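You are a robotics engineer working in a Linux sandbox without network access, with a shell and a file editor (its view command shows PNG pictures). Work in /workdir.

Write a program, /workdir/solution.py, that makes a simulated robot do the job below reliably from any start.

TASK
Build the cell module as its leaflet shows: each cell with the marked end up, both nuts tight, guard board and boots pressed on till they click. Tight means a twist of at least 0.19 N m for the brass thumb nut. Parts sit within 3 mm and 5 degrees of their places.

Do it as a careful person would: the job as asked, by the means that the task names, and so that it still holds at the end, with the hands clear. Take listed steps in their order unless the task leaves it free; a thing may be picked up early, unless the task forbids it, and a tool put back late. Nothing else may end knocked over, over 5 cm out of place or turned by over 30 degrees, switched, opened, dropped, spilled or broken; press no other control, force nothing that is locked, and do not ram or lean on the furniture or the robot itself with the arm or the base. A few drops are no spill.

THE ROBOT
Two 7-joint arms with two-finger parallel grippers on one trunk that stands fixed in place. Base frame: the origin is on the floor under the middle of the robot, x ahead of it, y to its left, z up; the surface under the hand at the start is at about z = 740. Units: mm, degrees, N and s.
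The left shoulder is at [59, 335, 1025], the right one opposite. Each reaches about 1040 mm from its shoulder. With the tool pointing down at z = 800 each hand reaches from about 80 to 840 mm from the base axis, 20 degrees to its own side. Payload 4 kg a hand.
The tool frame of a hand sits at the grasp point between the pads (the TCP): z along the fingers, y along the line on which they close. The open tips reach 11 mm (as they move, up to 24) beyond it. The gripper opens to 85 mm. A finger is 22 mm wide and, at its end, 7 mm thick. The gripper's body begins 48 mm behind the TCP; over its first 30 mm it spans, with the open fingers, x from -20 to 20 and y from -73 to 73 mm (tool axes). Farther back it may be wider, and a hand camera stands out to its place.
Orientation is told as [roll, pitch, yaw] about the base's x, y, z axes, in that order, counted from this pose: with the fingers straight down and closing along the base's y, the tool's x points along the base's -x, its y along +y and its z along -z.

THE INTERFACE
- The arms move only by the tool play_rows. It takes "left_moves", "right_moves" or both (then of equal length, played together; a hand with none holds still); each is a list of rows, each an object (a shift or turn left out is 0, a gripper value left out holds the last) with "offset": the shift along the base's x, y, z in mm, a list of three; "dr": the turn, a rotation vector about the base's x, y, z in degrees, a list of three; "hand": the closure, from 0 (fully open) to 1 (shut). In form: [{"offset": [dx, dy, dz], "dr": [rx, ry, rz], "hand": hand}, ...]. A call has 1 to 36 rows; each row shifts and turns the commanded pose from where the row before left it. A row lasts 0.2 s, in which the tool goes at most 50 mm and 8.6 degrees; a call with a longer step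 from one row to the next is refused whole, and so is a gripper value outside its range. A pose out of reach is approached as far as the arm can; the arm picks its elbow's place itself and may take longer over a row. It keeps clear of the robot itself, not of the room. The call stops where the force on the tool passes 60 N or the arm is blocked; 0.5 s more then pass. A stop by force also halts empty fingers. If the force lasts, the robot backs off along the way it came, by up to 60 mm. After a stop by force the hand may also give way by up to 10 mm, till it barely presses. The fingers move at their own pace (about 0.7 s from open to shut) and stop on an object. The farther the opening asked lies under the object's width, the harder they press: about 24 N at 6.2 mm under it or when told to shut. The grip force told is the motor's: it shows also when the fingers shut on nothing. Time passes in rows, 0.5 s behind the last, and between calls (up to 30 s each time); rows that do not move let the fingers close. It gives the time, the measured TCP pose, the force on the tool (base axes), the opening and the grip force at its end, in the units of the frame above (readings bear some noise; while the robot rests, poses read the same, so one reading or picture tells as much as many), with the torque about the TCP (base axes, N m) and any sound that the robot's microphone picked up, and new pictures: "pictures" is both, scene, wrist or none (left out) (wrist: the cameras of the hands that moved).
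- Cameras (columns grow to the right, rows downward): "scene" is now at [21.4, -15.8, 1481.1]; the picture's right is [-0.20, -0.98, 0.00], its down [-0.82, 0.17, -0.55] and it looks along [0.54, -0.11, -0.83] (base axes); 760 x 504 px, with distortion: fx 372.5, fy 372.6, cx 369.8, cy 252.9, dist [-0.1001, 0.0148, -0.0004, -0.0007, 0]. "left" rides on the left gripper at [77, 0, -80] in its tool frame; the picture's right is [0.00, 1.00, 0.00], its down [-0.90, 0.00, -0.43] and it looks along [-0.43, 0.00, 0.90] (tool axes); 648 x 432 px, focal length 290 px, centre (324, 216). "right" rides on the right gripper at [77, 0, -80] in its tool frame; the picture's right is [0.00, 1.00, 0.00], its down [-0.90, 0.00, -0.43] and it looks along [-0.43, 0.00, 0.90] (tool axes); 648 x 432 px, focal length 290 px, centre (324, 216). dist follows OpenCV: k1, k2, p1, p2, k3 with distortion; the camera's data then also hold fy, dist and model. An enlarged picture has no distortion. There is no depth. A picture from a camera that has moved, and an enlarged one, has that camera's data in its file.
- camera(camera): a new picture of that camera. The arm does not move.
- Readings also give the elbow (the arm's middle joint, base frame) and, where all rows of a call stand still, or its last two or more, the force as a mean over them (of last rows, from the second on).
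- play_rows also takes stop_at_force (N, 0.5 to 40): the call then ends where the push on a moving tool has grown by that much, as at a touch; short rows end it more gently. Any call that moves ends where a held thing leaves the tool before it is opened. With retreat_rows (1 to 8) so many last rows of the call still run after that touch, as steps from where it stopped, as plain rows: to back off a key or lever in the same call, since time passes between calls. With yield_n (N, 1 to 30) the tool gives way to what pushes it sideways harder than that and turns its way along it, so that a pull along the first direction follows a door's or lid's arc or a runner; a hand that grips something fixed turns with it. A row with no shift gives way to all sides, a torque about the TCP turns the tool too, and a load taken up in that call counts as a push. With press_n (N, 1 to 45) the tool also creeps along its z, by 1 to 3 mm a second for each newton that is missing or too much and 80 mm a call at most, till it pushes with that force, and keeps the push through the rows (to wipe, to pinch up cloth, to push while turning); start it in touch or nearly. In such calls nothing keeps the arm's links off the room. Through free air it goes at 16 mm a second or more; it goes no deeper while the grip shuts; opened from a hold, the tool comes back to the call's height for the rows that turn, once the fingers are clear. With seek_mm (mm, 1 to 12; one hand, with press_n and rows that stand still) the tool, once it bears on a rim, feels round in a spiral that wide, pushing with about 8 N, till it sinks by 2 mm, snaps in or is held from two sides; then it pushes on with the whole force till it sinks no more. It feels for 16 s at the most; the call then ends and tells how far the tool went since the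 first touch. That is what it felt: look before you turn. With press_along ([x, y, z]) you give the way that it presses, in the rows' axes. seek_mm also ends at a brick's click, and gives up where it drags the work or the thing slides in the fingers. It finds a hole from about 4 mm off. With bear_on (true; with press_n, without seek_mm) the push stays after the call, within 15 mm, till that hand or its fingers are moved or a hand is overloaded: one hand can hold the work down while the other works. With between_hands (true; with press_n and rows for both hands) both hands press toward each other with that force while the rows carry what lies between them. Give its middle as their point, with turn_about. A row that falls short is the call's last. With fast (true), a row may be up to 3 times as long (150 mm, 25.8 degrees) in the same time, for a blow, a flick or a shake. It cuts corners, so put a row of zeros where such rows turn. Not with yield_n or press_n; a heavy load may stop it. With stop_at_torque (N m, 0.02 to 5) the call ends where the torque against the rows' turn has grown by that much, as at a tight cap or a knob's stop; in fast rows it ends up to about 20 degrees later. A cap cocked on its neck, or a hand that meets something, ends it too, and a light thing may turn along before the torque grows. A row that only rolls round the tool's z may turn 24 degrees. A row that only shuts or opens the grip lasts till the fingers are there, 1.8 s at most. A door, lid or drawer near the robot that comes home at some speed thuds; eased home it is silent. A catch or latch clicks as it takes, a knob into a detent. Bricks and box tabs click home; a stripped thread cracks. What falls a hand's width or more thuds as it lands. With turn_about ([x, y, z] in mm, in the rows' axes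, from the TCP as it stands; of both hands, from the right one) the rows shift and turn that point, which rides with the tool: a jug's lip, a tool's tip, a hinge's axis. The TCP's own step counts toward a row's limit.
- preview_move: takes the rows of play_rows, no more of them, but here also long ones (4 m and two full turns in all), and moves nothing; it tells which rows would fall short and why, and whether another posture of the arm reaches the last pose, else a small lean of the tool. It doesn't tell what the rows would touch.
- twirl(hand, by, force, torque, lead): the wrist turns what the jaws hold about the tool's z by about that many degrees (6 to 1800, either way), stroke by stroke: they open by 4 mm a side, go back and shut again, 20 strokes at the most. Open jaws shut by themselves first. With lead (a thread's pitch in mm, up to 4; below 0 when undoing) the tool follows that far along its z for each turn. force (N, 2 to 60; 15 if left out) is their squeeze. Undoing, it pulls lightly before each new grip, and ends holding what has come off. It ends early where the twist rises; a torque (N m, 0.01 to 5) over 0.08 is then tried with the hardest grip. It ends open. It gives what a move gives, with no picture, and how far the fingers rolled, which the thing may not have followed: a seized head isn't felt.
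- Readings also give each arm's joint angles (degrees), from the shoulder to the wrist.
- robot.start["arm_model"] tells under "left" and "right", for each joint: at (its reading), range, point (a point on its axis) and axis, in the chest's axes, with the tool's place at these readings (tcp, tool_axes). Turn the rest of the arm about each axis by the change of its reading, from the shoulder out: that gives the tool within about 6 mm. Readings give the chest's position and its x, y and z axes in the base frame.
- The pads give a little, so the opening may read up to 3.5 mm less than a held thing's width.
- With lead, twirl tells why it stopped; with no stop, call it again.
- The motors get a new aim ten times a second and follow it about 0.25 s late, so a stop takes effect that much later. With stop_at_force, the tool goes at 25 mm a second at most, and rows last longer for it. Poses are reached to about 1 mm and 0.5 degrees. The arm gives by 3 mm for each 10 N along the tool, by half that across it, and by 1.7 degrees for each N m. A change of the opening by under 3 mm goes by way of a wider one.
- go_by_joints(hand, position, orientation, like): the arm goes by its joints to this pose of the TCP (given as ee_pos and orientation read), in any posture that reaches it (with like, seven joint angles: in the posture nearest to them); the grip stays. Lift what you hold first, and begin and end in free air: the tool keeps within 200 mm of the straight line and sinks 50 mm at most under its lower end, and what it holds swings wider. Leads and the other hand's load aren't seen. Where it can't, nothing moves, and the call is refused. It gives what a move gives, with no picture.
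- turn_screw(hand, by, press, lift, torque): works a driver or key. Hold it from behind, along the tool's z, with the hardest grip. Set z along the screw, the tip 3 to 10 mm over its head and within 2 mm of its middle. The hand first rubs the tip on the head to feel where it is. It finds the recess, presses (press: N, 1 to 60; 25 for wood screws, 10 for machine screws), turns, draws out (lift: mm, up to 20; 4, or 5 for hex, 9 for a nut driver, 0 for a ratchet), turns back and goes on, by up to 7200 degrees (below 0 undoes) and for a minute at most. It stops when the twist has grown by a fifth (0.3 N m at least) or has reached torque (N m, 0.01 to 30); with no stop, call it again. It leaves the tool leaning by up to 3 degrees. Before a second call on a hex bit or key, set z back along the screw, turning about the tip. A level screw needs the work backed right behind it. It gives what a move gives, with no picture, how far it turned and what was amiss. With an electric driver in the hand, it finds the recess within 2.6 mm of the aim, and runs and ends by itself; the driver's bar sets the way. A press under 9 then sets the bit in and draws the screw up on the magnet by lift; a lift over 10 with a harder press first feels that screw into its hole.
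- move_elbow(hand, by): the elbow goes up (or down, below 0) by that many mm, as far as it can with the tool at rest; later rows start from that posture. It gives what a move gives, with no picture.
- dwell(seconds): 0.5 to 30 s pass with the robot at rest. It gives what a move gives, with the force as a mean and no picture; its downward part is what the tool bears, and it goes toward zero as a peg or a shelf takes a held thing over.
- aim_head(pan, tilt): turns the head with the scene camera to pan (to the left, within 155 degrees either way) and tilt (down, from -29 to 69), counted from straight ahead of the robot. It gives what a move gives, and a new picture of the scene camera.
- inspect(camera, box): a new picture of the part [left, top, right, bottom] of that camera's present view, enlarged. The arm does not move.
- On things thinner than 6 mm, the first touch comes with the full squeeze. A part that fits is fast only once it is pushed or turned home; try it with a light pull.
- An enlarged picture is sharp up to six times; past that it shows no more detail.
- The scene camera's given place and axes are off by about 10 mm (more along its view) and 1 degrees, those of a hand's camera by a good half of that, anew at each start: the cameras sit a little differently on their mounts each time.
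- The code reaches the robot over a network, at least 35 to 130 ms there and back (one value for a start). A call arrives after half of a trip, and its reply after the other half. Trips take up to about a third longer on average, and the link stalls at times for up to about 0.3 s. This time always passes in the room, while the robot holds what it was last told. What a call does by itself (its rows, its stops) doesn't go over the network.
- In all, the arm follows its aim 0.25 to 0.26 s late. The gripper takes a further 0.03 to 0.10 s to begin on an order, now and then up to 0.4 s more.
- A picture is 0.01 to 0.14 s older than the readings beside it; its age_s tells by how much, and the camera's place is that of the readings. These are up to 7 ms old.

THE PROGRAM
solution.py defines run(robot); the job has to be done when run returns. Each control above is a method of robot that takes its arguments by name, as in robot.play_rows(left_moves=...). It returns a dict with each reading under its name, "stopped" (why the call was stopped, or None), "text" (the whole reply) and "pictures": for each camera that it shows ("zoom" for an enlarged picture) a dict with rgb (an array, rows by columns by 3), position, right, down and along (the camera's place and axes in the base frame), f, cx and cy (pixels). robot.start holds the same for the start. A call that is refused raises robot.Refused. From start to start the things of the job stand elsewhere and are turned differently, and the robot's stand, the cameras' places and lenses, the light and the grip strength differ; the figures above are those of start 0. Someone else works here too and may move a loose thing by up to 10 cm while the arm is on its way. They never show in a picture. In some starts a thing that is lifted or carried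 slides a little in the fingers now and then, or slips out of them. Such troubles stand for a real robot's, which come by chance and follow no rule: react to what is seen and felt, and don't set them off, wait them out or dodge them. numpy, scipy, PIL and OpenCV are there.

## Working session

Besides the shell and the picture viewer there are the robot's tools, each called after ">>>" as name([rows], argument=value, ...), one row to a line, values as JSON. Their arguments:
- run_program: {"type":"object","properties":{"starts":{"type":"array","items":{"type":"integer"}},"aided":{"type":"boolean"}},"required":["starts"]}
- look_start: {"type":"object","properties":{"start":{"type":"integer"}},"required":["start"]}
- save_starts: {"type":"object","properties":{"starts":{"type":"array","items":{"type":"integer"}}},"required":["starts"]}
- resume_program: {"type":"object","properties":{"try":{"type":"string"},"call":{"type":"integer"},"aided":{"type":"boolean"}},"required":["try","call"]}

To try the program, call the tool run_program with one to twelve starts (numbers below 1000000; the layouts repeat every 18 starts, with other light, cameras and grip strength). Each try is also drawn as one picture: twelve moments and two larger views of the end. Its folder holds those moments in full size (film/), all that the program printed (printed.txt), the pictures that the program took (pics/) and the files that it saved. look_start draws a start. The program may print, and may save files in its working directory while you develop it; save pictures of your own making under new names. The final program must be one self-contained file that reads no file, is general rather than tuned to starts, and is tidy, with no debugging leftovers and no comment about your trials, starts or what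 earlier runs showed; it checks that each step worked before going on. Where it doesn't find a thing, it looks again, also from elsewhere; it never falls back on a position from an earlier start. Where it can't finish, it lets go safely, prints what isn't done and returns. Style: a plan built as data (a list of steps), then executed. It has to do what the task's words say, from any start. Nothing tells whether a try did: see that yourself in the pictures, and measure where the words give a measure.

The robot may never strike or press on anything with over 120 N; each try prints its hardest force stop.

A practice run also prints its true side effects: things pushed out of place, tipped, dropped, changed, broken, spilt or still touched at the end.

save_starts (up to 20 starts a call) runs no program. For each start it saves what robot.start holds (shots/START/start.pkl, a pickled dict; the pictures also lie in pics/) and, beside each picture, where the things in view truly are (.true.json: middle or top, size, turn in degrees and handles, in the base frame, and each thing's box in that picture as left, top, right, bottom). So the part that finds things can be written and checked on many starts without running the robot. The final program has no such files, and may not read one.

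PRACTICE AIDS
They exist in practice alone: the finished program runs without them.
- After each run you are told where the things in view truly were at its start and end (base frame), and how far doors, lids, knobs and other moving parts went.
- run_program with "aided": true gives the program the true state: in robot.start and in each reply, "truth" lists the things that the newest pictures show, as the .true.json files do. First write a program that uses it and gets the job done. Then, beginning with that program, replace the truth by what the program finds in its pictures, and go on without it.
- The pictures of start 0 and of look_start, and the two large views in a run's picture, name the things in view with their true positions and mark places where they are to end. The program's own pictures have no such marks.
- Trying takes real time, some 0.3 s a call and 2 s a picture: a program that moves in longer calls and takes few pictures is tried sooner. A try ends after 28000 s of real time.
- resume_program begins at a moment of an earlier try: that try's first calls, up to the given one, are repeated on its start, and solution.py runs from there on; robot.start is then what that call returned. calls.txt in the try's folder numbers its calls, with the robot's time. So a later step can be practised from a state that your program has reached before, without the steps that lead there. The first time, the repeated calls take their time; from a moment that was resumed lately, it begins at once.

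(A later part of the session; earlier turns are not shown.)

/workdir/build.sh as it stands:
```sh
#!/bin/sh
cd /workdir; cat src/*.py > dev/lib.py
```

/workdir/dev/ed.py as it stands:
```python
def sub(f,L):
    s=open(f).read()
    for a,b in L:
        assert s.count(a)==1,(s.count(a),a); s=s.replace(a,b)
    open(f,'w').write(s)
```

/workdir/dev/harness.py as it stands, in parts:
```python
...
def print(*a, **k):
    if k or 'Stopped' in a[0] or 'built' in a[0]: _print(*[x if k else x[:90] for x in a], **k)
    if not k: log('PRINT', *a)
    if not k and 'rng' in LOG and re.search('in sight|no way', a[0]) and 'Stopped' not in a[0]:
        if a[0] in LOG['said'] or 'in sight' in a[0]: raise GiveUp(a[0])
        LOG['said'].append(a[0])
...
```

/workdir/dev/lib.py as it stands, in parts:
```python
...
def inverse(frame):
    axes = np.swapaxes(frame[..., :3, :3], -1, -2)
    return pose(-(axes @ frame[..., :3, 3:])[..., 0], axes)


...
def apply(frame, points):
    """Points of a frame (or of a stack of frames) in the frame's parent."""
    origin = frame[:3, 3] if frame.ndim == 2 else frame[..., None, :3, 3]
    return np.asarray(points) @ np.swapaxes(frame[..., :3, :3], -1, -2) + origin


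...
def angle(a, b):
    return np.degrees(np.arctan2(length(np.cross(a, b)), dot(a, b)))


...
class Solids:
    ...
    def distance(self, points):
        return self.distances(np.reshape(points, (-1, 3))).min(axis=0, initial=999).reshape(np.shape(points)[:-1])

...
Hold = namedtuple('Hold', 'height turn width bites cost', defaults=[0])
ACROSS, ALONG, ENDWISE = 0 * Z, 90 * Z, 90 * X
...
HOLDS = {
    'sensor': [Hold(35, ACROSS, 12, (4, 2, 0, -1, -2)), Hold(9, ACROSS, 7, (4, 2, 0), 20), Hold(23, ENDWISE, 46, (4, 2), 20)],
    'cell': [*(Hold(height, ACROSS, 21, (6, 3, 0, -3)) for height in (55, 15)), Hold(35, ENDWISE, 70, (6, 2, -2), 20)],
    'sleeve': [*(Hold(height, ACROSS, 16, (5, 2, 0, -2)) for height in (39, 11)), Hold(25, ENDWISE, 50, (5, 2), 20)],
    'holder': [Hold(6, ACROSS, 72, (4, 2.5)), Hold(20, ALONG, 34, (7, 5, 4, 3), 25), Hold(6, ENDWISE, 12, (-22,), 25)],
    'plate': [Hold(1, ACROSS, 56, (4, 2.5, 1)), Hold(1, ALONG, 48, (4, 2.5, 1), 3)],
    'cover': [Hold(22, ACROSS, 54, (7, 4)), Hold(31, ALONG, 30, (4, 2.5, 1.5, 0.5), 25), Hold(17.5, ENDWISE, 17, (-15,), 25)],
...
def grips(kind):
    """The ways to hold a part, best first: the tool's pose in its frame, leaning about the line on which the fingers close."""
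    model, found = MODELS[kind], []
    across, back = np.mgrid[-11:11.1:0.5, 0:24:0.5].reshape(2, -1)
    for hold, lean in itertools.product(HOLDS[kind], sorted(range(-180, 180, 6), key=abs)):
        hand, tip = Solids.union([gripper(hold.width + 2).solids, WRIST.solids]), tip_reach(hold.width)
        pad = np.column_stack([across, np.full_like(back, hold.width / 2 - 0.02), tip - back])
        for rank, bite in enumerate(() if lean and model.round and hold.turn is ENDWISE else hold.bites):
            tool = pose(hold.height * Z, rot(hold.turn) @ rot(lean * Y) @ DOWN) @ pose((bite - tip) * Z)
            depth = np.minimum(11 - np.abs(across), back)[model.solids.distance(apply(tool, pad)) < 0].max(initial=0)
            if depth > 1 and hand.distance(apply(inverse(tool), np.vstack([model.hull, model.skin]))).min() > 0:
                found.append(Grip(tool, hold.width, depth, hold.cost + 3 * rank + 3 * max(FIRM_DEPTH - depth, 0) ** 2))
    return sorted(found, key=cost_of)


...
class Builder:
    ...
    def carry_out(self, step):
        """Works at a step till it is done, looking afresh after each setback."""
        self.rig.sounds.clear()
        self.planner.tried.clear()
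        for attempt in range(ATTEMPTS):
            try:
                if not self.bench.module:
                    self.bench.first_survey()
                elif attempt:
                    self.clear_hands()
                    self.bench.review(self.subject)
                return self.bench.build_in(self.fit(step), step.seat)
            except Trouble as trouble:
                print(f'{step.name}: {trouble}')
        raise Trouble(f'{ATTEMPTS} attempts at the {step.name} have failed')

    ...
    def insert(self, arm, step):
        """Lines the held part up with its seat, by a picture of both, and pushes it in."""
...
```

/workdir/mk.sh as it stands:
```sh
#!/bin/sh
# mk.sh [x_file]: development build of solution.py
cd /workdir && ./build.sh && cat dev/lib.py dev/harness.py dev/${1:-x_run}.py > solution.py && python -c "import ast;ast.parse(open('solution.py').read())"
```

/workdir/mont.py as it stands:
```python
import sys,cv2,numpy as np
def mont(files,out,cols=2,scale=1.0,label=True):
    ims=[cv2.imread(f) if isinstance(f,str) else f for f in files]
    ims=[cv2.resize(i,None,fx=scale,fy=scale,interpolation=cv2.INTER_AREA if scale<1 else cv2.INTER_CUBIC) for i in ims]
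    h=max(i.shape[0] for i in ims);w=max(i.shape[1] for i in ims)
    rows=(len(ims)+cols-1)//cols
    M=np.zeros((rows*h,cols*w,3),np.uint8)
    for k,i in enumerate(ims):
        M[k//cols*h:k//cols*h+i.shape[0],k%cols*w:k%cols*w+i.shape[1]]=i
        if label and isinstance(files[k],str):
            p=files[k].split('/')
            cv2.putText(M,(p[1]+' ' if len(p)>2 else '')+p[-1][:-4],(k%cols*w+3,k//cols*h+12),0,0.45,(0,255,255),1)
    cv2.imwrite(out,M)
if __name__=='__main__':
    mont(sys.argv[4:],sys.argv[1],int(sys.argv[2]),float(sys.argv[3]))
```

```bash
cd /workdir; awk '/^STEP 0 plate/{p=1} p' runs/025_start2/out.txt | awk '/RES dragged/{n++} n>=3' | grep -A9 "MOVE" | cut -c1-170 | head -36; python mont.py /tmp/a.png 2 1 runs/025_start1/fit024.jpg runs/025_start1/fit025.jpg runs/025_start1/fit026.jpg runs/025_start1/fit028.jpg
```

```text
MOVE plate[647. 13. 757.]0 54l w56 d3.5 0/3 to [385. 40. 831.]
  #372 t933 r 18 [-127. -564.5 99.8] F [0.5 -0.5 0.3] w85.5 [4. 18. 39. 86. -12. 80. 126.] 
  #373 t934 r 3 [1.6 -0.2 4.] F [0.2 -0.2 0.] w85.5 
  #374 t940 l 26 [198.5 -489.9 -224.3] F [0.3 -0.1 0.2] w66.6 [44. 65. 50. 48. -44. 82. -99.] 
  #375 t941 l 3 [4.6 -1.6 -0.2] F [-0.2 0.1 -0.3] w66.6 
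  #376 t942 l 3 [-0.9 0.6 -11.3] F [-0.1 -0. -0.4] w66.6 
  fit22 grip plate at [647.5 13.4 757.2] moved [0.15 0.06 0.] [-0. -0. -0.14] agree [0.73 1. 107.]
  #378 t944 l 6 [0.3 1.3 -27.5] {stop_at_force: 6} F [-0.3 -0.5 -0.3] w66.6 
  #379 t946 l 6 [-0.8 -0. -27.8] {stop_at_force: 6} F [0.9 0.3 0.6] w66.6 
  #380 t947 l 1 [-1.3 -0.5 -0.2] {stop_at_force: 6} F [0. -0.1 1.] w66.6 
--
MOVE plate[652. 13. 757.]0 55l w56 d3.5 0/3 to [385. 40. 831.]
  #410 t1019 r 17 [-123.7 -560.7 99.9] F [-0.4 -0.4 0.3] w85.5 [8. 20. 48. 84. -15. 82. 130.] 
  #411 t1023 l 17 [204.6 -493.6 -224.2] F [0.2 -0.3 0.5] w66.3 [35. 62. 23. 43. -21. 78. 70.] 
  #412 t1024 l 3 [-1.1 0.5 -10.1] F [0.2 -0.2 -0.3] w66.3 
  fit24 grip plate at [651.6 13. 757.4] moved [-0.12 0.03 0.] [0. -0. 0.] agree [0.81 1. 107.]
  #414 t1026 l 6 [0.6 1.4 -28.] {stop_at_force: 6} F [-0.9 -1.1 -0.6] w66.3 
  #415 t1028 l 6 [0.7 0.2 -28.2] {stop_at_force: 6} F [-1. 0.1 -0.4] w66.3 
  #416 t1031 l 9 [0. 0. 0.] {press_n: 8} F [-1. 1.2 6.5] w67.6 
  #417 t1032 l 3 [0. 0. 0.] F [-1.2 1.2 8.] w48.0 
  #418 t1034 l 3 [0. 0. 0.] F [2.7 -0.6 -1.7] w66.9 
--
MOVE plate[649. 12. 757.]20 190l w48 d4.5 20/0 to [521. 91. 745.]
  #484 t1210 r 17 [-126.8 -559.4 98.3] F [-0. -0.6 0.1] w85.5 [15. 21. 58. 85. -18. 83. 133.] 
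  #485 t1215 l 18 [197.7 -492.4 -216.8] F [0.4 -0.2 -0.1] w58.5 [34. 48. -0. 74. 17. 43. 135.] 
  #486 t1216 l 3 [-1.7 2.4 -21.] F [0.1 0.1 -0.5] w58.5 
  fit27 grip plate at [648.6 12.6 756.9] moved [-0.15 0.13 0.] [-0. 0. 0.11] agree [0.75 0.99 80.]
  #488 t1218 l 6 [1.2 -0.8 -26.7] {stop_at_force: 6} F [-0.5 0. 0.4] w58.5 
  #489 t1219 l 6 [-0.5 1.4 -27.6] {stop_at_force: 6} F [-0.8 0.2 -0.3] w58.5 
  #490 t1221 l 3 [0. 0. 0.] F [-0.1 0.2 0.1] w47.8 
  #491 t1223 l 5 [0. 0. 25.] F [0.3 -0. -0.2] w47.8 L[-5.7 260.2 26.6][4.5 -16.5 -166.1] 
  #492 t1231 l 36 [-114.6 73.7 59.8] F [0.8 0. -0.2] w47.8 L[-49.9 128.8 89.7][-0.5 1.7 87.7] [58. 50. 57. 88. -44. 66. -68.] 
--
MOVE plate[521. 91. 746.]0 99l w56 d1.5 0/3 to [385. 40. 831.]
  #501 t1257 l 15 [1.2 -0.9 25.3] F [0. -0.1 0.1] w66.0 [49. 43. 37. 88. -29. 58. -4.] 
  #502 t1258 l 4 [1.2 -0.2 -31.7] F [0. 0.1 -0.4] w66.0 
```

View /tmp/a.png

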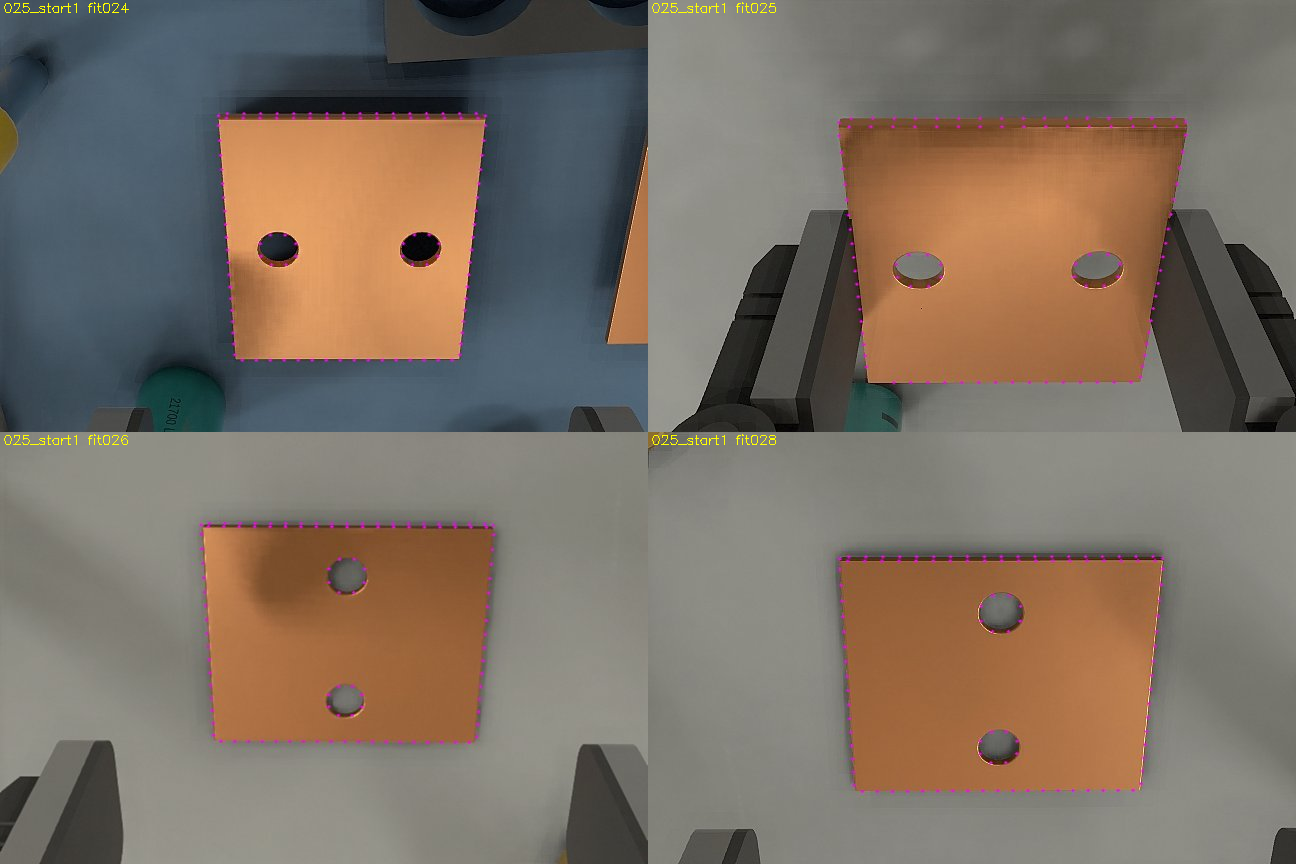

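```bash
cd /workdir; ./build.sh; cd dev; (ulimit -v 2500000; timeout 300 python -c "
from lib import *
for g in grips('plate')[:8]: print(g.width, g.depth, g.cost, angle(g.tool[:3,2],-Z).round())
"); cd ..; sed -n 193,200p runs/025_start1/out.txt | cut -c1-200; grep -n -B12 "did not get hold of the nut" runs/025_start2/out.txt | cut -c1-200 | head -30; ls dev/KEEP; ls runs/025_start1 | head -30 | tr '\n' ' '; cat dev/util.py
```

```text
56 6.0 0.0 12.0
56 6.0 0.0 12.0
56 6.5 0 18.0
56 6.5 0 18.0
56 6.5 0 24.0
56 6.5 0 24.0
56 7.0 0 30.0
56 7.0 0 30.0
STEP 0 holder
MOVE holder[784. 53. 760.]0 41l w34 d9.0 24/24 to [784. 53. 745.]
  #210 t568 l 18 [327.1 -453.1 -215.7] F [0.8 -0.4 -0.] w43.6 [22. 59. -9. 52. 23. 49. -36.] 
  #211 t569 l 3 [-1.3 2.3 -12.3] F [0. -0.2 -0.4] w43.6 
  fit15 grip holder at [785.3 52.4 760.] moved [1.1 -0.2 0.] [0. 0. -0.11] agree [0.09 0.4 300.]
RES setup trouble holder the holder is no longer where it was
  #213 t574 l 18 [-328.9 450.5 227.7] F [-0.8 0.3 0.3] w43.6 [-56. 22. -46. 84. 16. 82. 100.] 
  #214 t579 l 16 [267.5 -407.3 -98.4] F [0.7 -0.2 -0.2] w84.7 [-1. 46. -44. 70. 44. 53. 90.] 
58-MOVE nut[515. -160. 753.]2 6r w25 d10.5 2/2 to [515. -160. 746.]
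59-  #60 t179 l 15 [64.9 464. 144.] F [-0.2 0.8 0.4] w85.3 [-51. 20. -38. 83. 12. 82. 103.] 
60-  #61 t184 r 15 [63.7 347.9 -217.1] F [0. 0.8 0.4] w34.8 [36. 37. 22. 96. -14. 50. -0.] 
61-  #62 t185 r 3 [1.7 -1.4 -20.2] F [0.2 0. -0.8] w34.8 
62-  fit1 grip nut at [515.2 -159.8 753.] moved [0.08 0.32 -0.] [-0. -0. -0.] agree [0.65 0.31 73.]
63-  #64 t187 r 6 [1.1 1.4 -27.2] {stop_at_force: 6} F [0.5 0.3 0.6] w34.8 
64-  #65 t189 r 6 [-1.1 -0.1 -28.7] {stop_at_force: 6} F [0.5 0. -0.2] w34.8 
65-  #66 t189 r 1 [0.5 1.7 0.1] {stop_at_force: 6} F [0.2 -0.1 0.5] w34.8 
66-  #67 t190 r 1 [-0.4 -1.7 1.1] {stop_at_force: 6} F [0.2 -0.7 -0.4] w34.8 
67-  #68 t191 r 1 [-0.3 0.4 -1.1] {stop_at_force: 6} F [0.4 -0.4 -0.4] w34.8 
68-  #69 t192 r 3 [0. 0. 0.] F [0. 0.1 -0.1] w15.8 
69-  #70 t194 r 3 [0. 0. 0.] F [0. 0. -0.] w34.8 
70:RES setup trouble nut the fingers did not get hold of the nut
dev/KEEP
calls.txt film film.png fit001.jpg fit001.pkl fit002.jpg fit002.pkl fit003.jpg fit003.pkl fit004.jpg fit005.jpg fit006.jpg fit007.jpg fit008.jpg fit008.pkl fit009.jpg fit009.pkl fit010.jpg fit010.pkl fit011.jpg fit012.jpg fit012.pkl fit013.jpg fit013.pkl fit014.jpg fit014.pkl fit015.jpg fit015.pkl fit016.jpg fit017.jpg import os
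os.environ['OMP_NUM_THREADS']=os.environ['OPENBLAS_NUM_THREADS']='1'
import pickle,glob,sys,time,json
sys.path[:0]=['/workdir','/workdir/dev']
from lib import *
import lib
from mont import mont
cv2.setNumThreads(1)
np.set_printoptions(suppress=True,linewidth=200,precision=2)
def draw(view,items,others=None,k=2,crop=None,gamma=.75):
    """overlay of model edges; crop=(point, mm, px)"""
    im=(255*(view.rgb[:,:,::-1]/255.)**gamma).astype(np.uint8)
    if crop is None: A=np.array([[k,0,(k-1)/2],[0,k,(k-1)/2]],float); sz=tuple(int(v*k) for v in view.size)
    else:
        u,z=view.project(np.array(crop[0],float)); k=crop[2]/(crop[1]*view.f/z); A=np.array([[k,0,crop[2]/2-k*u[0]],[0,k,crop[2]/2-k*u[1]]]); sz=(crop[2],crop[2])
    im=cv2.warpAffine(im,A,sz,flags=cv2.INTER_CUBIC)
    for it in items:
        l,f=it.model.outline(apply(inverse(it.pose),view.eye)); P=apply(it.pose,l)[f]
        P=P[~Solids.union([it.solids,view.blockers,solids_of(others or [],it)]).hides(P+unit(view.eye-P)*np.minimum(it.model.limbs[f],3)[:,None],view.eye)]
        for u in view.project(P)[0]@A[:,:2].T+A[:,2]:
            if abs(u).max()<5000: cv2.circle(im,(int(u[0]*16),int(u[1]*16)),12,(255,0,255),-1,cv2.LINE_AA,4)
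    return im
KIND={'module base':'base','temperature sensor':'sensor','teal cell':'cell','spacer sleeve':'sleeve','upper cell holder':'holder','copper bus plate':'plate','clamp cover':'cover'}
def survey_log(s): return pickle.load(open(glob.glob(f'/workdir/runs/00[56]_start{s}/log.pkl')[0],'rb'))
def truth(s):
    T={}
    for c in ('scene','left','right'):
        for t in json.load(open(f'/workdir/shots/{s}/pics/000_{c}.true.json'))['things']: T[(t['name'],tuple(t['centre']))]=t
    return list(T.values())
def mkview(cam,l):
    v=View.__new__(View); v.camera=cam; v.rgb=l['rgb']; v.given=l['given']; v.f=l['f']; v.centre=l['centre']; v.size=np.array(v.rgb.shape[1::-1]); v.blockers=Solids(*l['blockers']) if 'blockers' in l else Solids([],[],[]); return v
NEW=[18,21,22,24,25,29,30,31,32,35]
def load(s,fine=True):
    cams={n:Camera() for n in ('left','right','scene')}; cams['first']=cams['scene']
    if s>=18:
        L=pickle.load(open(f'/workdir/runs/012_start{s}/log.pkl','rb'))
        V=[mkview(cams[l['name']],l) for l in L['views']][1:]
    else:
        V=[View(cams[l['h']],l['pic'],None if l['h']=='scene' else pose(*l['pose'])@CAMERA_MOUNT) for l in survey_log(s) if 'dist' not in l['pic']]
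    T=truth(s%18); mid=np.mean([t['centre'] for t in T if 'plate' in t['name']],axis=0)+[-11,-46,0]
    f=f'/workdir/dev/cache/cal{s}.pkl'
    if not os.path.exists(f):
        calibrate_mounts(V,mid); pickle.dump({n:c.correction for n,c in cams.items()},open(f,'wb'))
    if fine and os.path.exists(f[:-4]+'b.pkl'): f=f[:-4]+'b.pkl'
    for n,c in pickle.load(open(f,'rb')).items(): cams[n].correction=c
    del cams['first']
    if hasattr(lib,'balance_colours'): lib.balance_colours(V)
    return V,cams,mid,T
def loadfit(f):
    L=pickle.load(open(f,'rb')); V=[]
    for l in L['views']:
        c=Camera(); c.balance=l['balance']; V.append(mkview(c,l))
    T=[Item(*t) for t in L['things']]
    return V,T,[T[i] for i in L['group']],L['before']
```

```bash
cd /workdir; python mont.py /tmp/a.png 2 1 runs/025_start1/fit015.jpg runs/025_start1/fit016.jpg runs/025_start2/fit001.jpg runs/025_start2/fit002.jpg; sed -n 200,224p runs/025_start1/out.txt | grep -v "^  #" | cut -c1-200;  sed -n 70,110p runs/025_start2/out.txt | grep -v "^  #" | cut -c1-200
```

```text
  fit16 take_stock holder at [785.8 52.6 762.5] moved [0.44 0.21 2.54] [0.89 -6.66 0.18] agree [0.11 0.36 3695.]
STOCK 234 10 gone [holder[786. 53. 762.]7] new [holder[754. 21. 760.]0] missing [] 
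MOVE holder[754. 21. 760.]0 41l w34 d9.5 18/22 to [462. -116. 805.]
  fit17 grip holder at [753.7 20.7 759.9] moved [-0.27 0.09 0.01] [-0. 0. 0.01] agree [0.81 1. 346.]
  fit18 measure_load holder at [754.1 20. 783.7] moved [0.3 -0.23 0.33] [-0.02 -0.09 -0.13] agree [0.81 0.78 323.]
RES got holder True 0
RES setup trouble nut the fingers did not get hold of the nut
  fit2 take_stock nut at [513.7 -156.4 754.9] moved [-1.49 3.43 1.85] [22.57 -10.62 -2.8] agree [0.03 0. 362.]
STOCK 83 5 gone [nut[514. -156. 755.]23] new [nut[556. -224. 753.]3] missing [] 
MOVE nut[556. -224. 753.]3 3r w25 d10.5 3/3 to [375. -3. 846.]
  fit3 grip nut at [555.4 -223.6 752.6] moved [-0.12 0.44 -0.] [0. 0. -0.] agree [0.68 0.8 77.]
  fit4 measure_load nut at [554.1 -223.1 777.4] moved [-0.69 0.58 -0.6] [0.95 0.54 0.01] agree [0.68 0.57 56.]
RES got nut True 0
  fit5 measure_load nut at [554.8 -223.5 788.1] moved [0.04 -0.11 -0.13] [-0.12 -0.01 -0.] agree [0.67 0.77 56.]
STEP 0 holder
MOVE holder[737. 65. 760.]0 34l w34 d10.0 12/12 to [737. 65. 746.]
  fit6 grip holder at [736.7 65.5 760.4] moved [-0.18 0.13 0.] [0. 0. -0.06] agree [0.75 0.99 365.]
```

View /tmp/a.png

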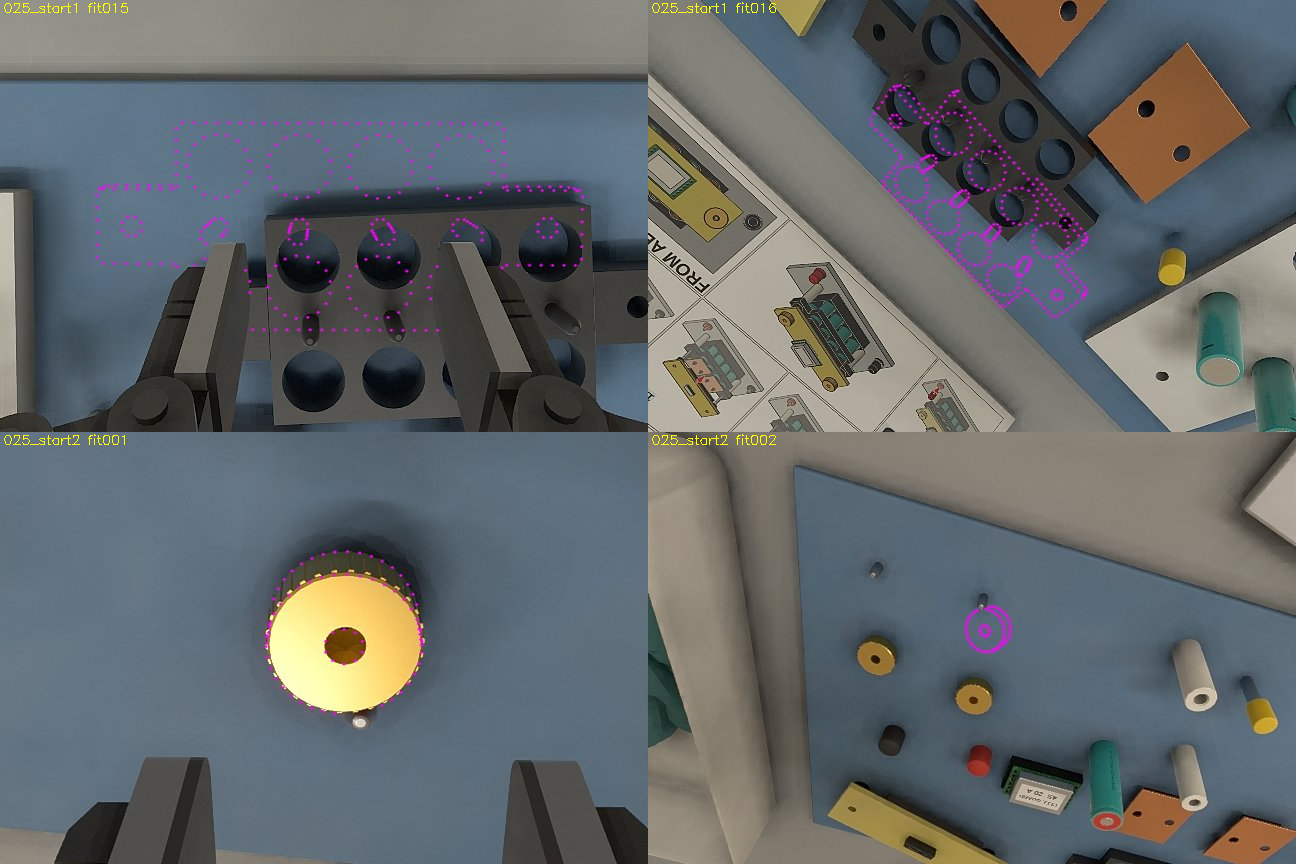

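```bash
cd /workdir; cat > /tmp/e.py <<'E'
import sys; sys.path.insert(0,'dev')
from ed import sub
sub('src/f_grips.py',[("""    'plate': [Hold(1, ACROSS, 56, (4, 2.5, 1)), Hold(1, ALONG, 48, (4, 2.5, 1), 3)],""","""    'plate': [Hold(1, ACROSS, 56, (4, 2.5, 1, -1)), Hold(1, ALONG, 48, (4, 2.5, 1, -1), 3)],"""),
('''    """The ways to hold a part, best first: the tool's pose in its frame, leaning about the line on which the fingers close."""''',
'''    """The ways to hold a part, best first: the tool's pose in its frame, leaning about the line on which the fingers close.

    The finger tips are rounded, so a shallow grip must lean and bite with the pads' corners.
    """'''),
("""            if depth > 1 and hand.distance(apply(inverse(tool), np.vstack([model.hull, model.skin]))).min() > 0:
""","""            clear = hand.distance(apply(inverse(tool), np.vstack([model.hull, model.skin]))).min() > 0
            if clear and depth > (1 if abs(lean) > 10 else 3.9):
""")])
sub('src/g_job.py',[("""        self.planner.tried.clear()
        for attempt in""","""        self.planner.tried.clear()
        self.fumbles = 0
        for attempt in""")])
E
python /tmp/e.py; ./build.sh; cd dev; cat plan.py det.py; (ulimit -v 2500000; timeout 300 python -c "
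from lib import *
import time
for k in HOLDS:
  t=time.time(); G=grips(k); print(k, len(G), round(time.time()-t,1), sorted({(g.width,float(g.depth)) for g in G if g.depth<4}))
")
```

```text
from util import *
class R: start=pickle.load(open('../shots/15/start.pkl','rb'))
def setup(s):
    B=Builder(R); b=B.bench
    if str(s).isdigit():
        b.things=[Item(*t) if not isinstance(t,Item) else Item(t.kind,t.pose) for t in pickle.load(open(f'cache/items{s}.pkl','rb'))]
        m=b.loose('mat')[0]; b.middle=np.append(m.pose[:2,3],TABLE)
        if not b.loose('bin'): b.things+=[Item(n,pose(b.middle)@p) for n,p in SURROUNDINGS.items()]
        b.module=b.loose('base')
    else:
        st=pickle.load(open(s,'rb')); b.things=[Item(*t) for t in st['things']]; b.module=[b.things[i] for i in st['module']]; b.middle=st['middle']
    return B
def show(m):
    t=m.item.pose@m.pick; g=t if m.goal is None else m.goal@m.place
    return f"{m.cost:.0f}{m.arm.name[0]}(w{m.grip.width} d{m.grip.depth} {angle(t[:3,2],-Z):.0f}/{angle(g[:3,2],-Z):.0f})"
if __name__=='__main__':
  for s in sys.argv[1:]:
    B=setup(s); b=B.bench; out=[]; t0=time.time()
    for step in PLAN[len(b.module)-1:]:
        txt=''
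        try:
            for _ in range(4):
                goal=B.seat(step,step.short)
                m=B.planner.route(b.loose(step.kind),goal,step.finish is Builder.tighten); it=m.item
                if m.arm is None or m.goal is None: raise Trouble
                txt+=show(m)
                if m.goal is goal: break
                it.pose=m.goal; txt+='>'+stance_of(it.pose)[0]+'>'
        except Trouble: txt+='NONE'; it=b.loose(step.kind)[0]; m=Move(999)
        if m.cost>35 or '>' in txt: out.append(step.kind+':'+txt)
        b.build_in(it,step.seat)
    print(s,f'{time.time()-t0:.0f}s',*out,flush=True)
from util import *
from multiprocessing import Pool
def job(s):
    V,cams,mid,T=load(s,False); out=[]; t0=time.time()
    F=Finder(V,mid+[-35,0,0],np.array([355,420])); known=[]
    for k in ('mat','base','cover','holder','cell','plate','nut'): known+=F.find(k,KIT[k].count,known,['upright'])
    for _ in range(2): refine([[i] for i in known],V,known,cameras=list(cams.values()))
    known=[]
    pickle.dump({n:c.correction for n,c in cams.items()},open(f'/workdir/dev/cache/cal{s}b.pkl','wb'))
    F=Finder(V,mid+[-35,0,0],np.array([355,420])); t1=time.time()
    for kind in KIT:
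        n=KIT[kind].count-sum(i.kind==kind for i in known)
        if n: known+=F.find(kind,n,known)
        if kind=='mat':
            if not known: return f'{s} NO MAT'
            m=known[-1].pose; m=pose((*m[:2,3],TABLE),swing(m[:3,2],Z)@m[:3,:3])
            S=[Item(k,m@p) for k,p in SURROUNDINGS.items()]; refine([[i] for i in S],V,S,FAR,SLIDING); known+=S
    t2=time.time()
    for kind in KIT:
        K=[i for i in known if i.kind==kind]
        tt=[t_ for t_ in T if KIND.get(t_['name'])==kind]
        err=max([min([length(it.centre-t_['centre']) for it in K]+[99]) for t_ in tt]+[0])
        out.append(f"{kind[:3]}{min([quality(i,V,known) for i in K]+[1])*100:.0f}"+(f" ERR{err:.0f}" if err>2.5 else '')+(' MISSING' if len(K)<KIT[kind].count else ''))
    pickle.dump([(i.kind,i.pose) for i in known],open(f'/workdir/dev/cache/items{s}.pkl','wb'))
    return f'{s} {t1-t0:.0f}+{t2-t1:.0f}s '+' '.join(out)
if __name__=='__main__':
    for r in Pool(2,maxtasksperchild=1).imap(job,[int(a) for a in sys.argv[1:]]): print(r,flush=True)
sensor 403 0.4 [(7, 2.0), (7, 2.5), (7, 3.0), (7, 3.5), (12, 1.5), (12, 2.0), (12, 2.5), (12, 3.0), (12, 3.5)]
cell 359 0.3 [(21, 1.5), (21, 2.0), (21, 2.5), (21, 3.0), (21, 3.5)]
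sleeve 430 0.3 [(16, 1.5), (16, 2.0), (16, 2.5), (16, 3.0), (16, 3.5)]
holder 157 0.8 []
plate 460 0.3 [(48, 1.5), (48, 2.5), (48, 3.0), (48, 3.5), (56, 1.5), (56, 2.5), (56, 3.0), (56, 3.5)]
cover 130 0.8 []
nut 176 0.1 [(25, 1.5), (25, 2.0), (25, 2.5), (25, 3.0), (25, 3.5)]
board 247 0.4 [(34, 2.5), (34, 3.0), (56, 2.5), (56, 3.0)]
red boot 172 0.2 [(18, 1.5), (18, 2.0), (18, 2.5), (18, 3.0), (18, 3.5)]
black boot 172 0.1 [(18, 1.5), (18, 2.0), (18, 2.5), (18, 3.0), (18, 3.5)]
```

```bash
cd /workdir/dev; (ulimit -v 2500000; timeout 550 python plan.py 0 1 2 3 4 5 6 7 8 > /tmp/p1.txt 2>&1 &  timeout 550 python plan.py 9 10 11 12 13 14 15 16 17 > /tmp/p2.txt 2>&1; wait); cat /tmp/p1.txt /tmp/p2.txt | cut -c1-330; df -h /workdir | tail -1; du -sh /workdir/runs
```

```text
0 26s sleeve:39r(w16 d6.0 17/55) holder:68l(w72 d9.5 24/22)
Traceback (most recent call last):
  File "/workdir/dev/plan.py", line 18, in <module>
    B=setup(s); b=B.bench; out=[]; t0=time.time()
  File "/workdir/dev/plan.py", line 7, in setup
    m=b.loose('mat')[0]; b.middle=np.append(m.pose[:2,3],TABLE)
      ~~~~~~~~~~~~~~^^^
IndexError: list index out of range
Traceback (most recent call last):
  File "/workdir/dev/plan.py", line 18, in <module>
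    B=setup(s); b=B.bench; out=[]; t0=time.time()
  File "/workdir/dev/plan.py", line 7, in setup
    m=b.loose('mat')[0]; b.middle=np.append(m.pose[:2,3],TABLE)
      ~~~~~~~~~~~~~~^^^
IndexError: list index out of range
/dev/vda        252G   13G   69G  16% /
11G	/workdir/runs
```

```bash
cd /workdir/dev; ls -la cache | grep items | awk '{print $6,$7,$8,$9}' | tr '\n' ';'; echo; (ulimit -v 2500000; timeout 570 python det.py 0 2 5 8 10 15 16 18 21 22 24 25 29 30 31 32 35 2>&1 | cut -c1-200)
```

```text
Dec 22 14:58 items0.pkl;Dec 22 14:20 items1.pkl;Dec 22 14:23 items10.pkl;Dec 22 14:59 items11.pkl;Dec 22 14:56 items12.pkl;Dec 22 14:58 items13.pkl;Dec 22 14:57 items14.pkl;Dec 22 14:24 items15.pkl;Dec 22 14:24 items16.pkl;Dec 22 15:00 items17.pkl;Dec 22 19:07 items18.pkl;Dec 22 14:20 items2.pkl;Dec 22 19:07 items21.pkl;Dec 22 19:16 items22.pkl;Dec 22 19:08 items24.pkl;Dec 22 19:08 items25.pkl;Dec 22 19:08 items29.pkl;Dec 22 14:55 items3.pkl;Dec 22 19:08 items30.pkl;Dec 22 19:17 items31.pkl;Dec 22 19:09 items32.pkl;Dec 22 19:09 items35.pkl;Dec 22 14:57 items4.pkl;Dec 22 14:56 items5.pkl;Dec 22 14:21 items6.pkl;Dec 22 14:59 items7.pkl;Dec 22 14:22 items8.pkl;Dec 22 14:22 items9.pkl;
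0 11+14s mat56 lea64 bas71 cov60 hol79 cel49 pla73 boa63 sen63 nut60 red70 bla69 sle64
2 11+16s mat56 lea60 bas62 cov59 hol78 cel41 pla72 boa65 sen72 nut57 red72 bla65 sle79
5 11+12s mat58 lea67 bas73 cov60 hol85 cel67 pla81 boa64 sen64 nut57 red74 bla67 sle53 ERR99
8 16+24s mat45 lea47 bas100 ERR99 MISSING cov46 ERR3 hol73 cel52 pla67 boa55 sen54 nut41 red63 bla55 sle48 ERR3
10 11+17s mat48 lea44 bas65 cov51 hol68 cel33 ERR19 pla73 boa60 sen62 nut48 red58 bla57 sle57 ERR3
15 10+10s mat57 lea63 bas68 cov60 hol79 cel51 ERR3 pla70 boa68 sen59 nut56 red74 bla66 sle66
16 10+10s mat59 lea60 bas68 cov61 hol80 cel59 pla74 boa68 sen47 nut53 red67 bla69 sle78
18 10+13s mat54 lea61 bas56 cov53 hol76 cel51 pla70 boa52 sen71 nut47 red70 bla64 sle64
21 11+18s mat53 lea60 bas55 cov53 hol69 cel42 pla67 boa46 sen62 nut44 red58 bla55 sle62
22 10+12s mat56 lea59 bas63 cov64 hol78 cel60 pla76 boa60 sen63 nut49 red71 bla61 sle71
24 10+10s mat55 lea65 bas66 cov58 hol80 cel55 pla77 boa58 sen61 nut52 red71 bla66 sle72
25 10+16s mat57 lea63 bas66 cov50 hol77 cel53 pla73 boa47 sen72 nut48 red71 bla63 sle79
29 10+17s mat56 lea64 bas70 cov57 hol80 cel54 pla75 boa60 sen59 nut56 red72 bla67 sle72
30 10+12s mat52 lea63 bas65 cov65 hol77 cel51 pla73 boa61 sen71 nut55 red71 bla66 sle65
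31 11+24s mat57 lea64 bas62 cov58 hol83 cel63 pla78 boa48 sen65 nut48 red62 bla67 sle70
32 10+19s mat59 lea68 bas66 cov69 hol82 cel55 pla78 boa66 sen67 nut58 red75 bla75 sle77
35 10+11s mat52 lea62 bas65 cov53 hol78 cel53 pla75 boa63 sen58 nut55 red68 bla69 sle69
```

```bash
cd /workdir/dev; (ulimit -v 2500000; timeout 550 python plan.py 2 15 16 18 21 22 24 > /tmp/p1.txt 2>&1 &  timeout 550 python plan.py 25 29 30 31 32 35 > /tmp/p2.txt 2>&1; wait); cat /tmp/p1.txt /tmp/p2.txt | cut -c1-330; cd ..; rm -f runs/02[0-2]*/fit*.pkl runs/01[3-9]*/fit*.pkl; ./mk.sh
```

```text
2 21s holder:42l(w72 d8.5 6/7)
15 18s holder:71l(w34 d9.5 18/18)>u>5r(w72 d9.5 0/0) plate:43l(w56 d3.5 1/0) cover:37r(w30 d7.0 12/12)
16 19s holder:68l(w72 d9.5 24/22)
18 21s sleeve:40r(w16 d5.0 5/44) holder:73l(w72 d9.0 18/16) red boot:35l(w18 d6.0 31/32)
21 20s cell:54l(w21 d5.0 37/53) sleeve:80r(w16 d4.0 31/58) holder:37r(w72 d8.5 6/4)
22 22s sensor:78l(w12 d4.5 41/47) holder:73r(w34 d9.5 18/18)>u>8r(w72 d9.5 0/2) cover:36r(w30 d8.0 7/6) black boot:48r(w18 d5.5 39/38)
24 15s holder:56r(w72 d9.0 12/12)
25 23s holder:72l(w72 d9.0 18/17)
29 26s sensor:48l(w12 d4.5 21/54) sleeve:77l(w16 d4.5 42/48) holder:71l(w34 d9.5 18/18)>u>5r(w72 d9.5 0/0) plate:43l(w56 d3.5 1/0) cover:38r(w30 d7.0 12/12)
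30 24s cell:38r(w21 d5.0 38/54) holder:74l(w34 d9.0 24/24)>u>6r(w72 d9.5 0/2) black boot:59r(w18 d10.5 6/6)>u>29l(w18 d9.0 18/20)
31 28s nut:60r(w25 d4.5 3/30)>u>9l(w25 d10.5 0/2) red boot:104r(w18 d4.0 20/12)>l>55l(w18 d4.5 42/50)
32 101s cell:83l(w21 d7.0 13/12)>l>41l(w21 d4.5 31/59) nut:78r(w25 d4.0 3/42)>u>8l(w25 d10.5 0/2)
35 20s holder:84l(w34 d8.5 30/30)>u>6l(w72 d9.5 0/2) plate:38l(w56 d5.5 6/4) plate:45r(w56 d4.5 12/10) cover:57r(w30 d6.5 19/19)
```

```bash
cd /workdir; sed -i 's/depth > (1 if abs(lean) > 10 else 3.9)/depth > (1 if 10 < lean % 90 < 80 else 3.9)/' src/f_grips.py; ./mk.sh; cd dev; (ulimit -v 2500000; timeout 550 python plan.py 15 31 > /tmp/p1.txt 2>&1 &  timeout 550 python plan.py 29 35 > /tmp/p2.txt 2>&1; wait); cat /tmp/p1.txt /tmp/p2.txt | cut -c1-330
```

```text
15 22s holder:71l(w34 d9.5 18/18)>u>5r(w72 d9.5 0/0) plate:46l(w56 d4.5 1/0) cover:37r(w30 d7.0 12/12)
31 29s nut:60r(w25 d4.5 3/30)>u>9l(w25 d10.5 0/2) red boot:104r(w18 d4.0 20/12)>l>55l(w18 d4.5 42/50)
29 30s sensor:48l(w12 d4.5 21/54) sleeve:77l(w16 d4.5 42/48) holder:71l(w34 d9.5 18/18)>u>5r(w72 d9.5 0/0) plate:46l(w56 d4.5 1/0) cover:38r(w30 d7.0 12/12)
35 21s holder:84l(w34 d8.5 30/30)>u>6l(w72 d9.5 0/2) plate:38l(w56 d5.5 6/4) plate:45r(w56 d4.5 12/10) cover:57r(w30 d6.5 19/19)
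```

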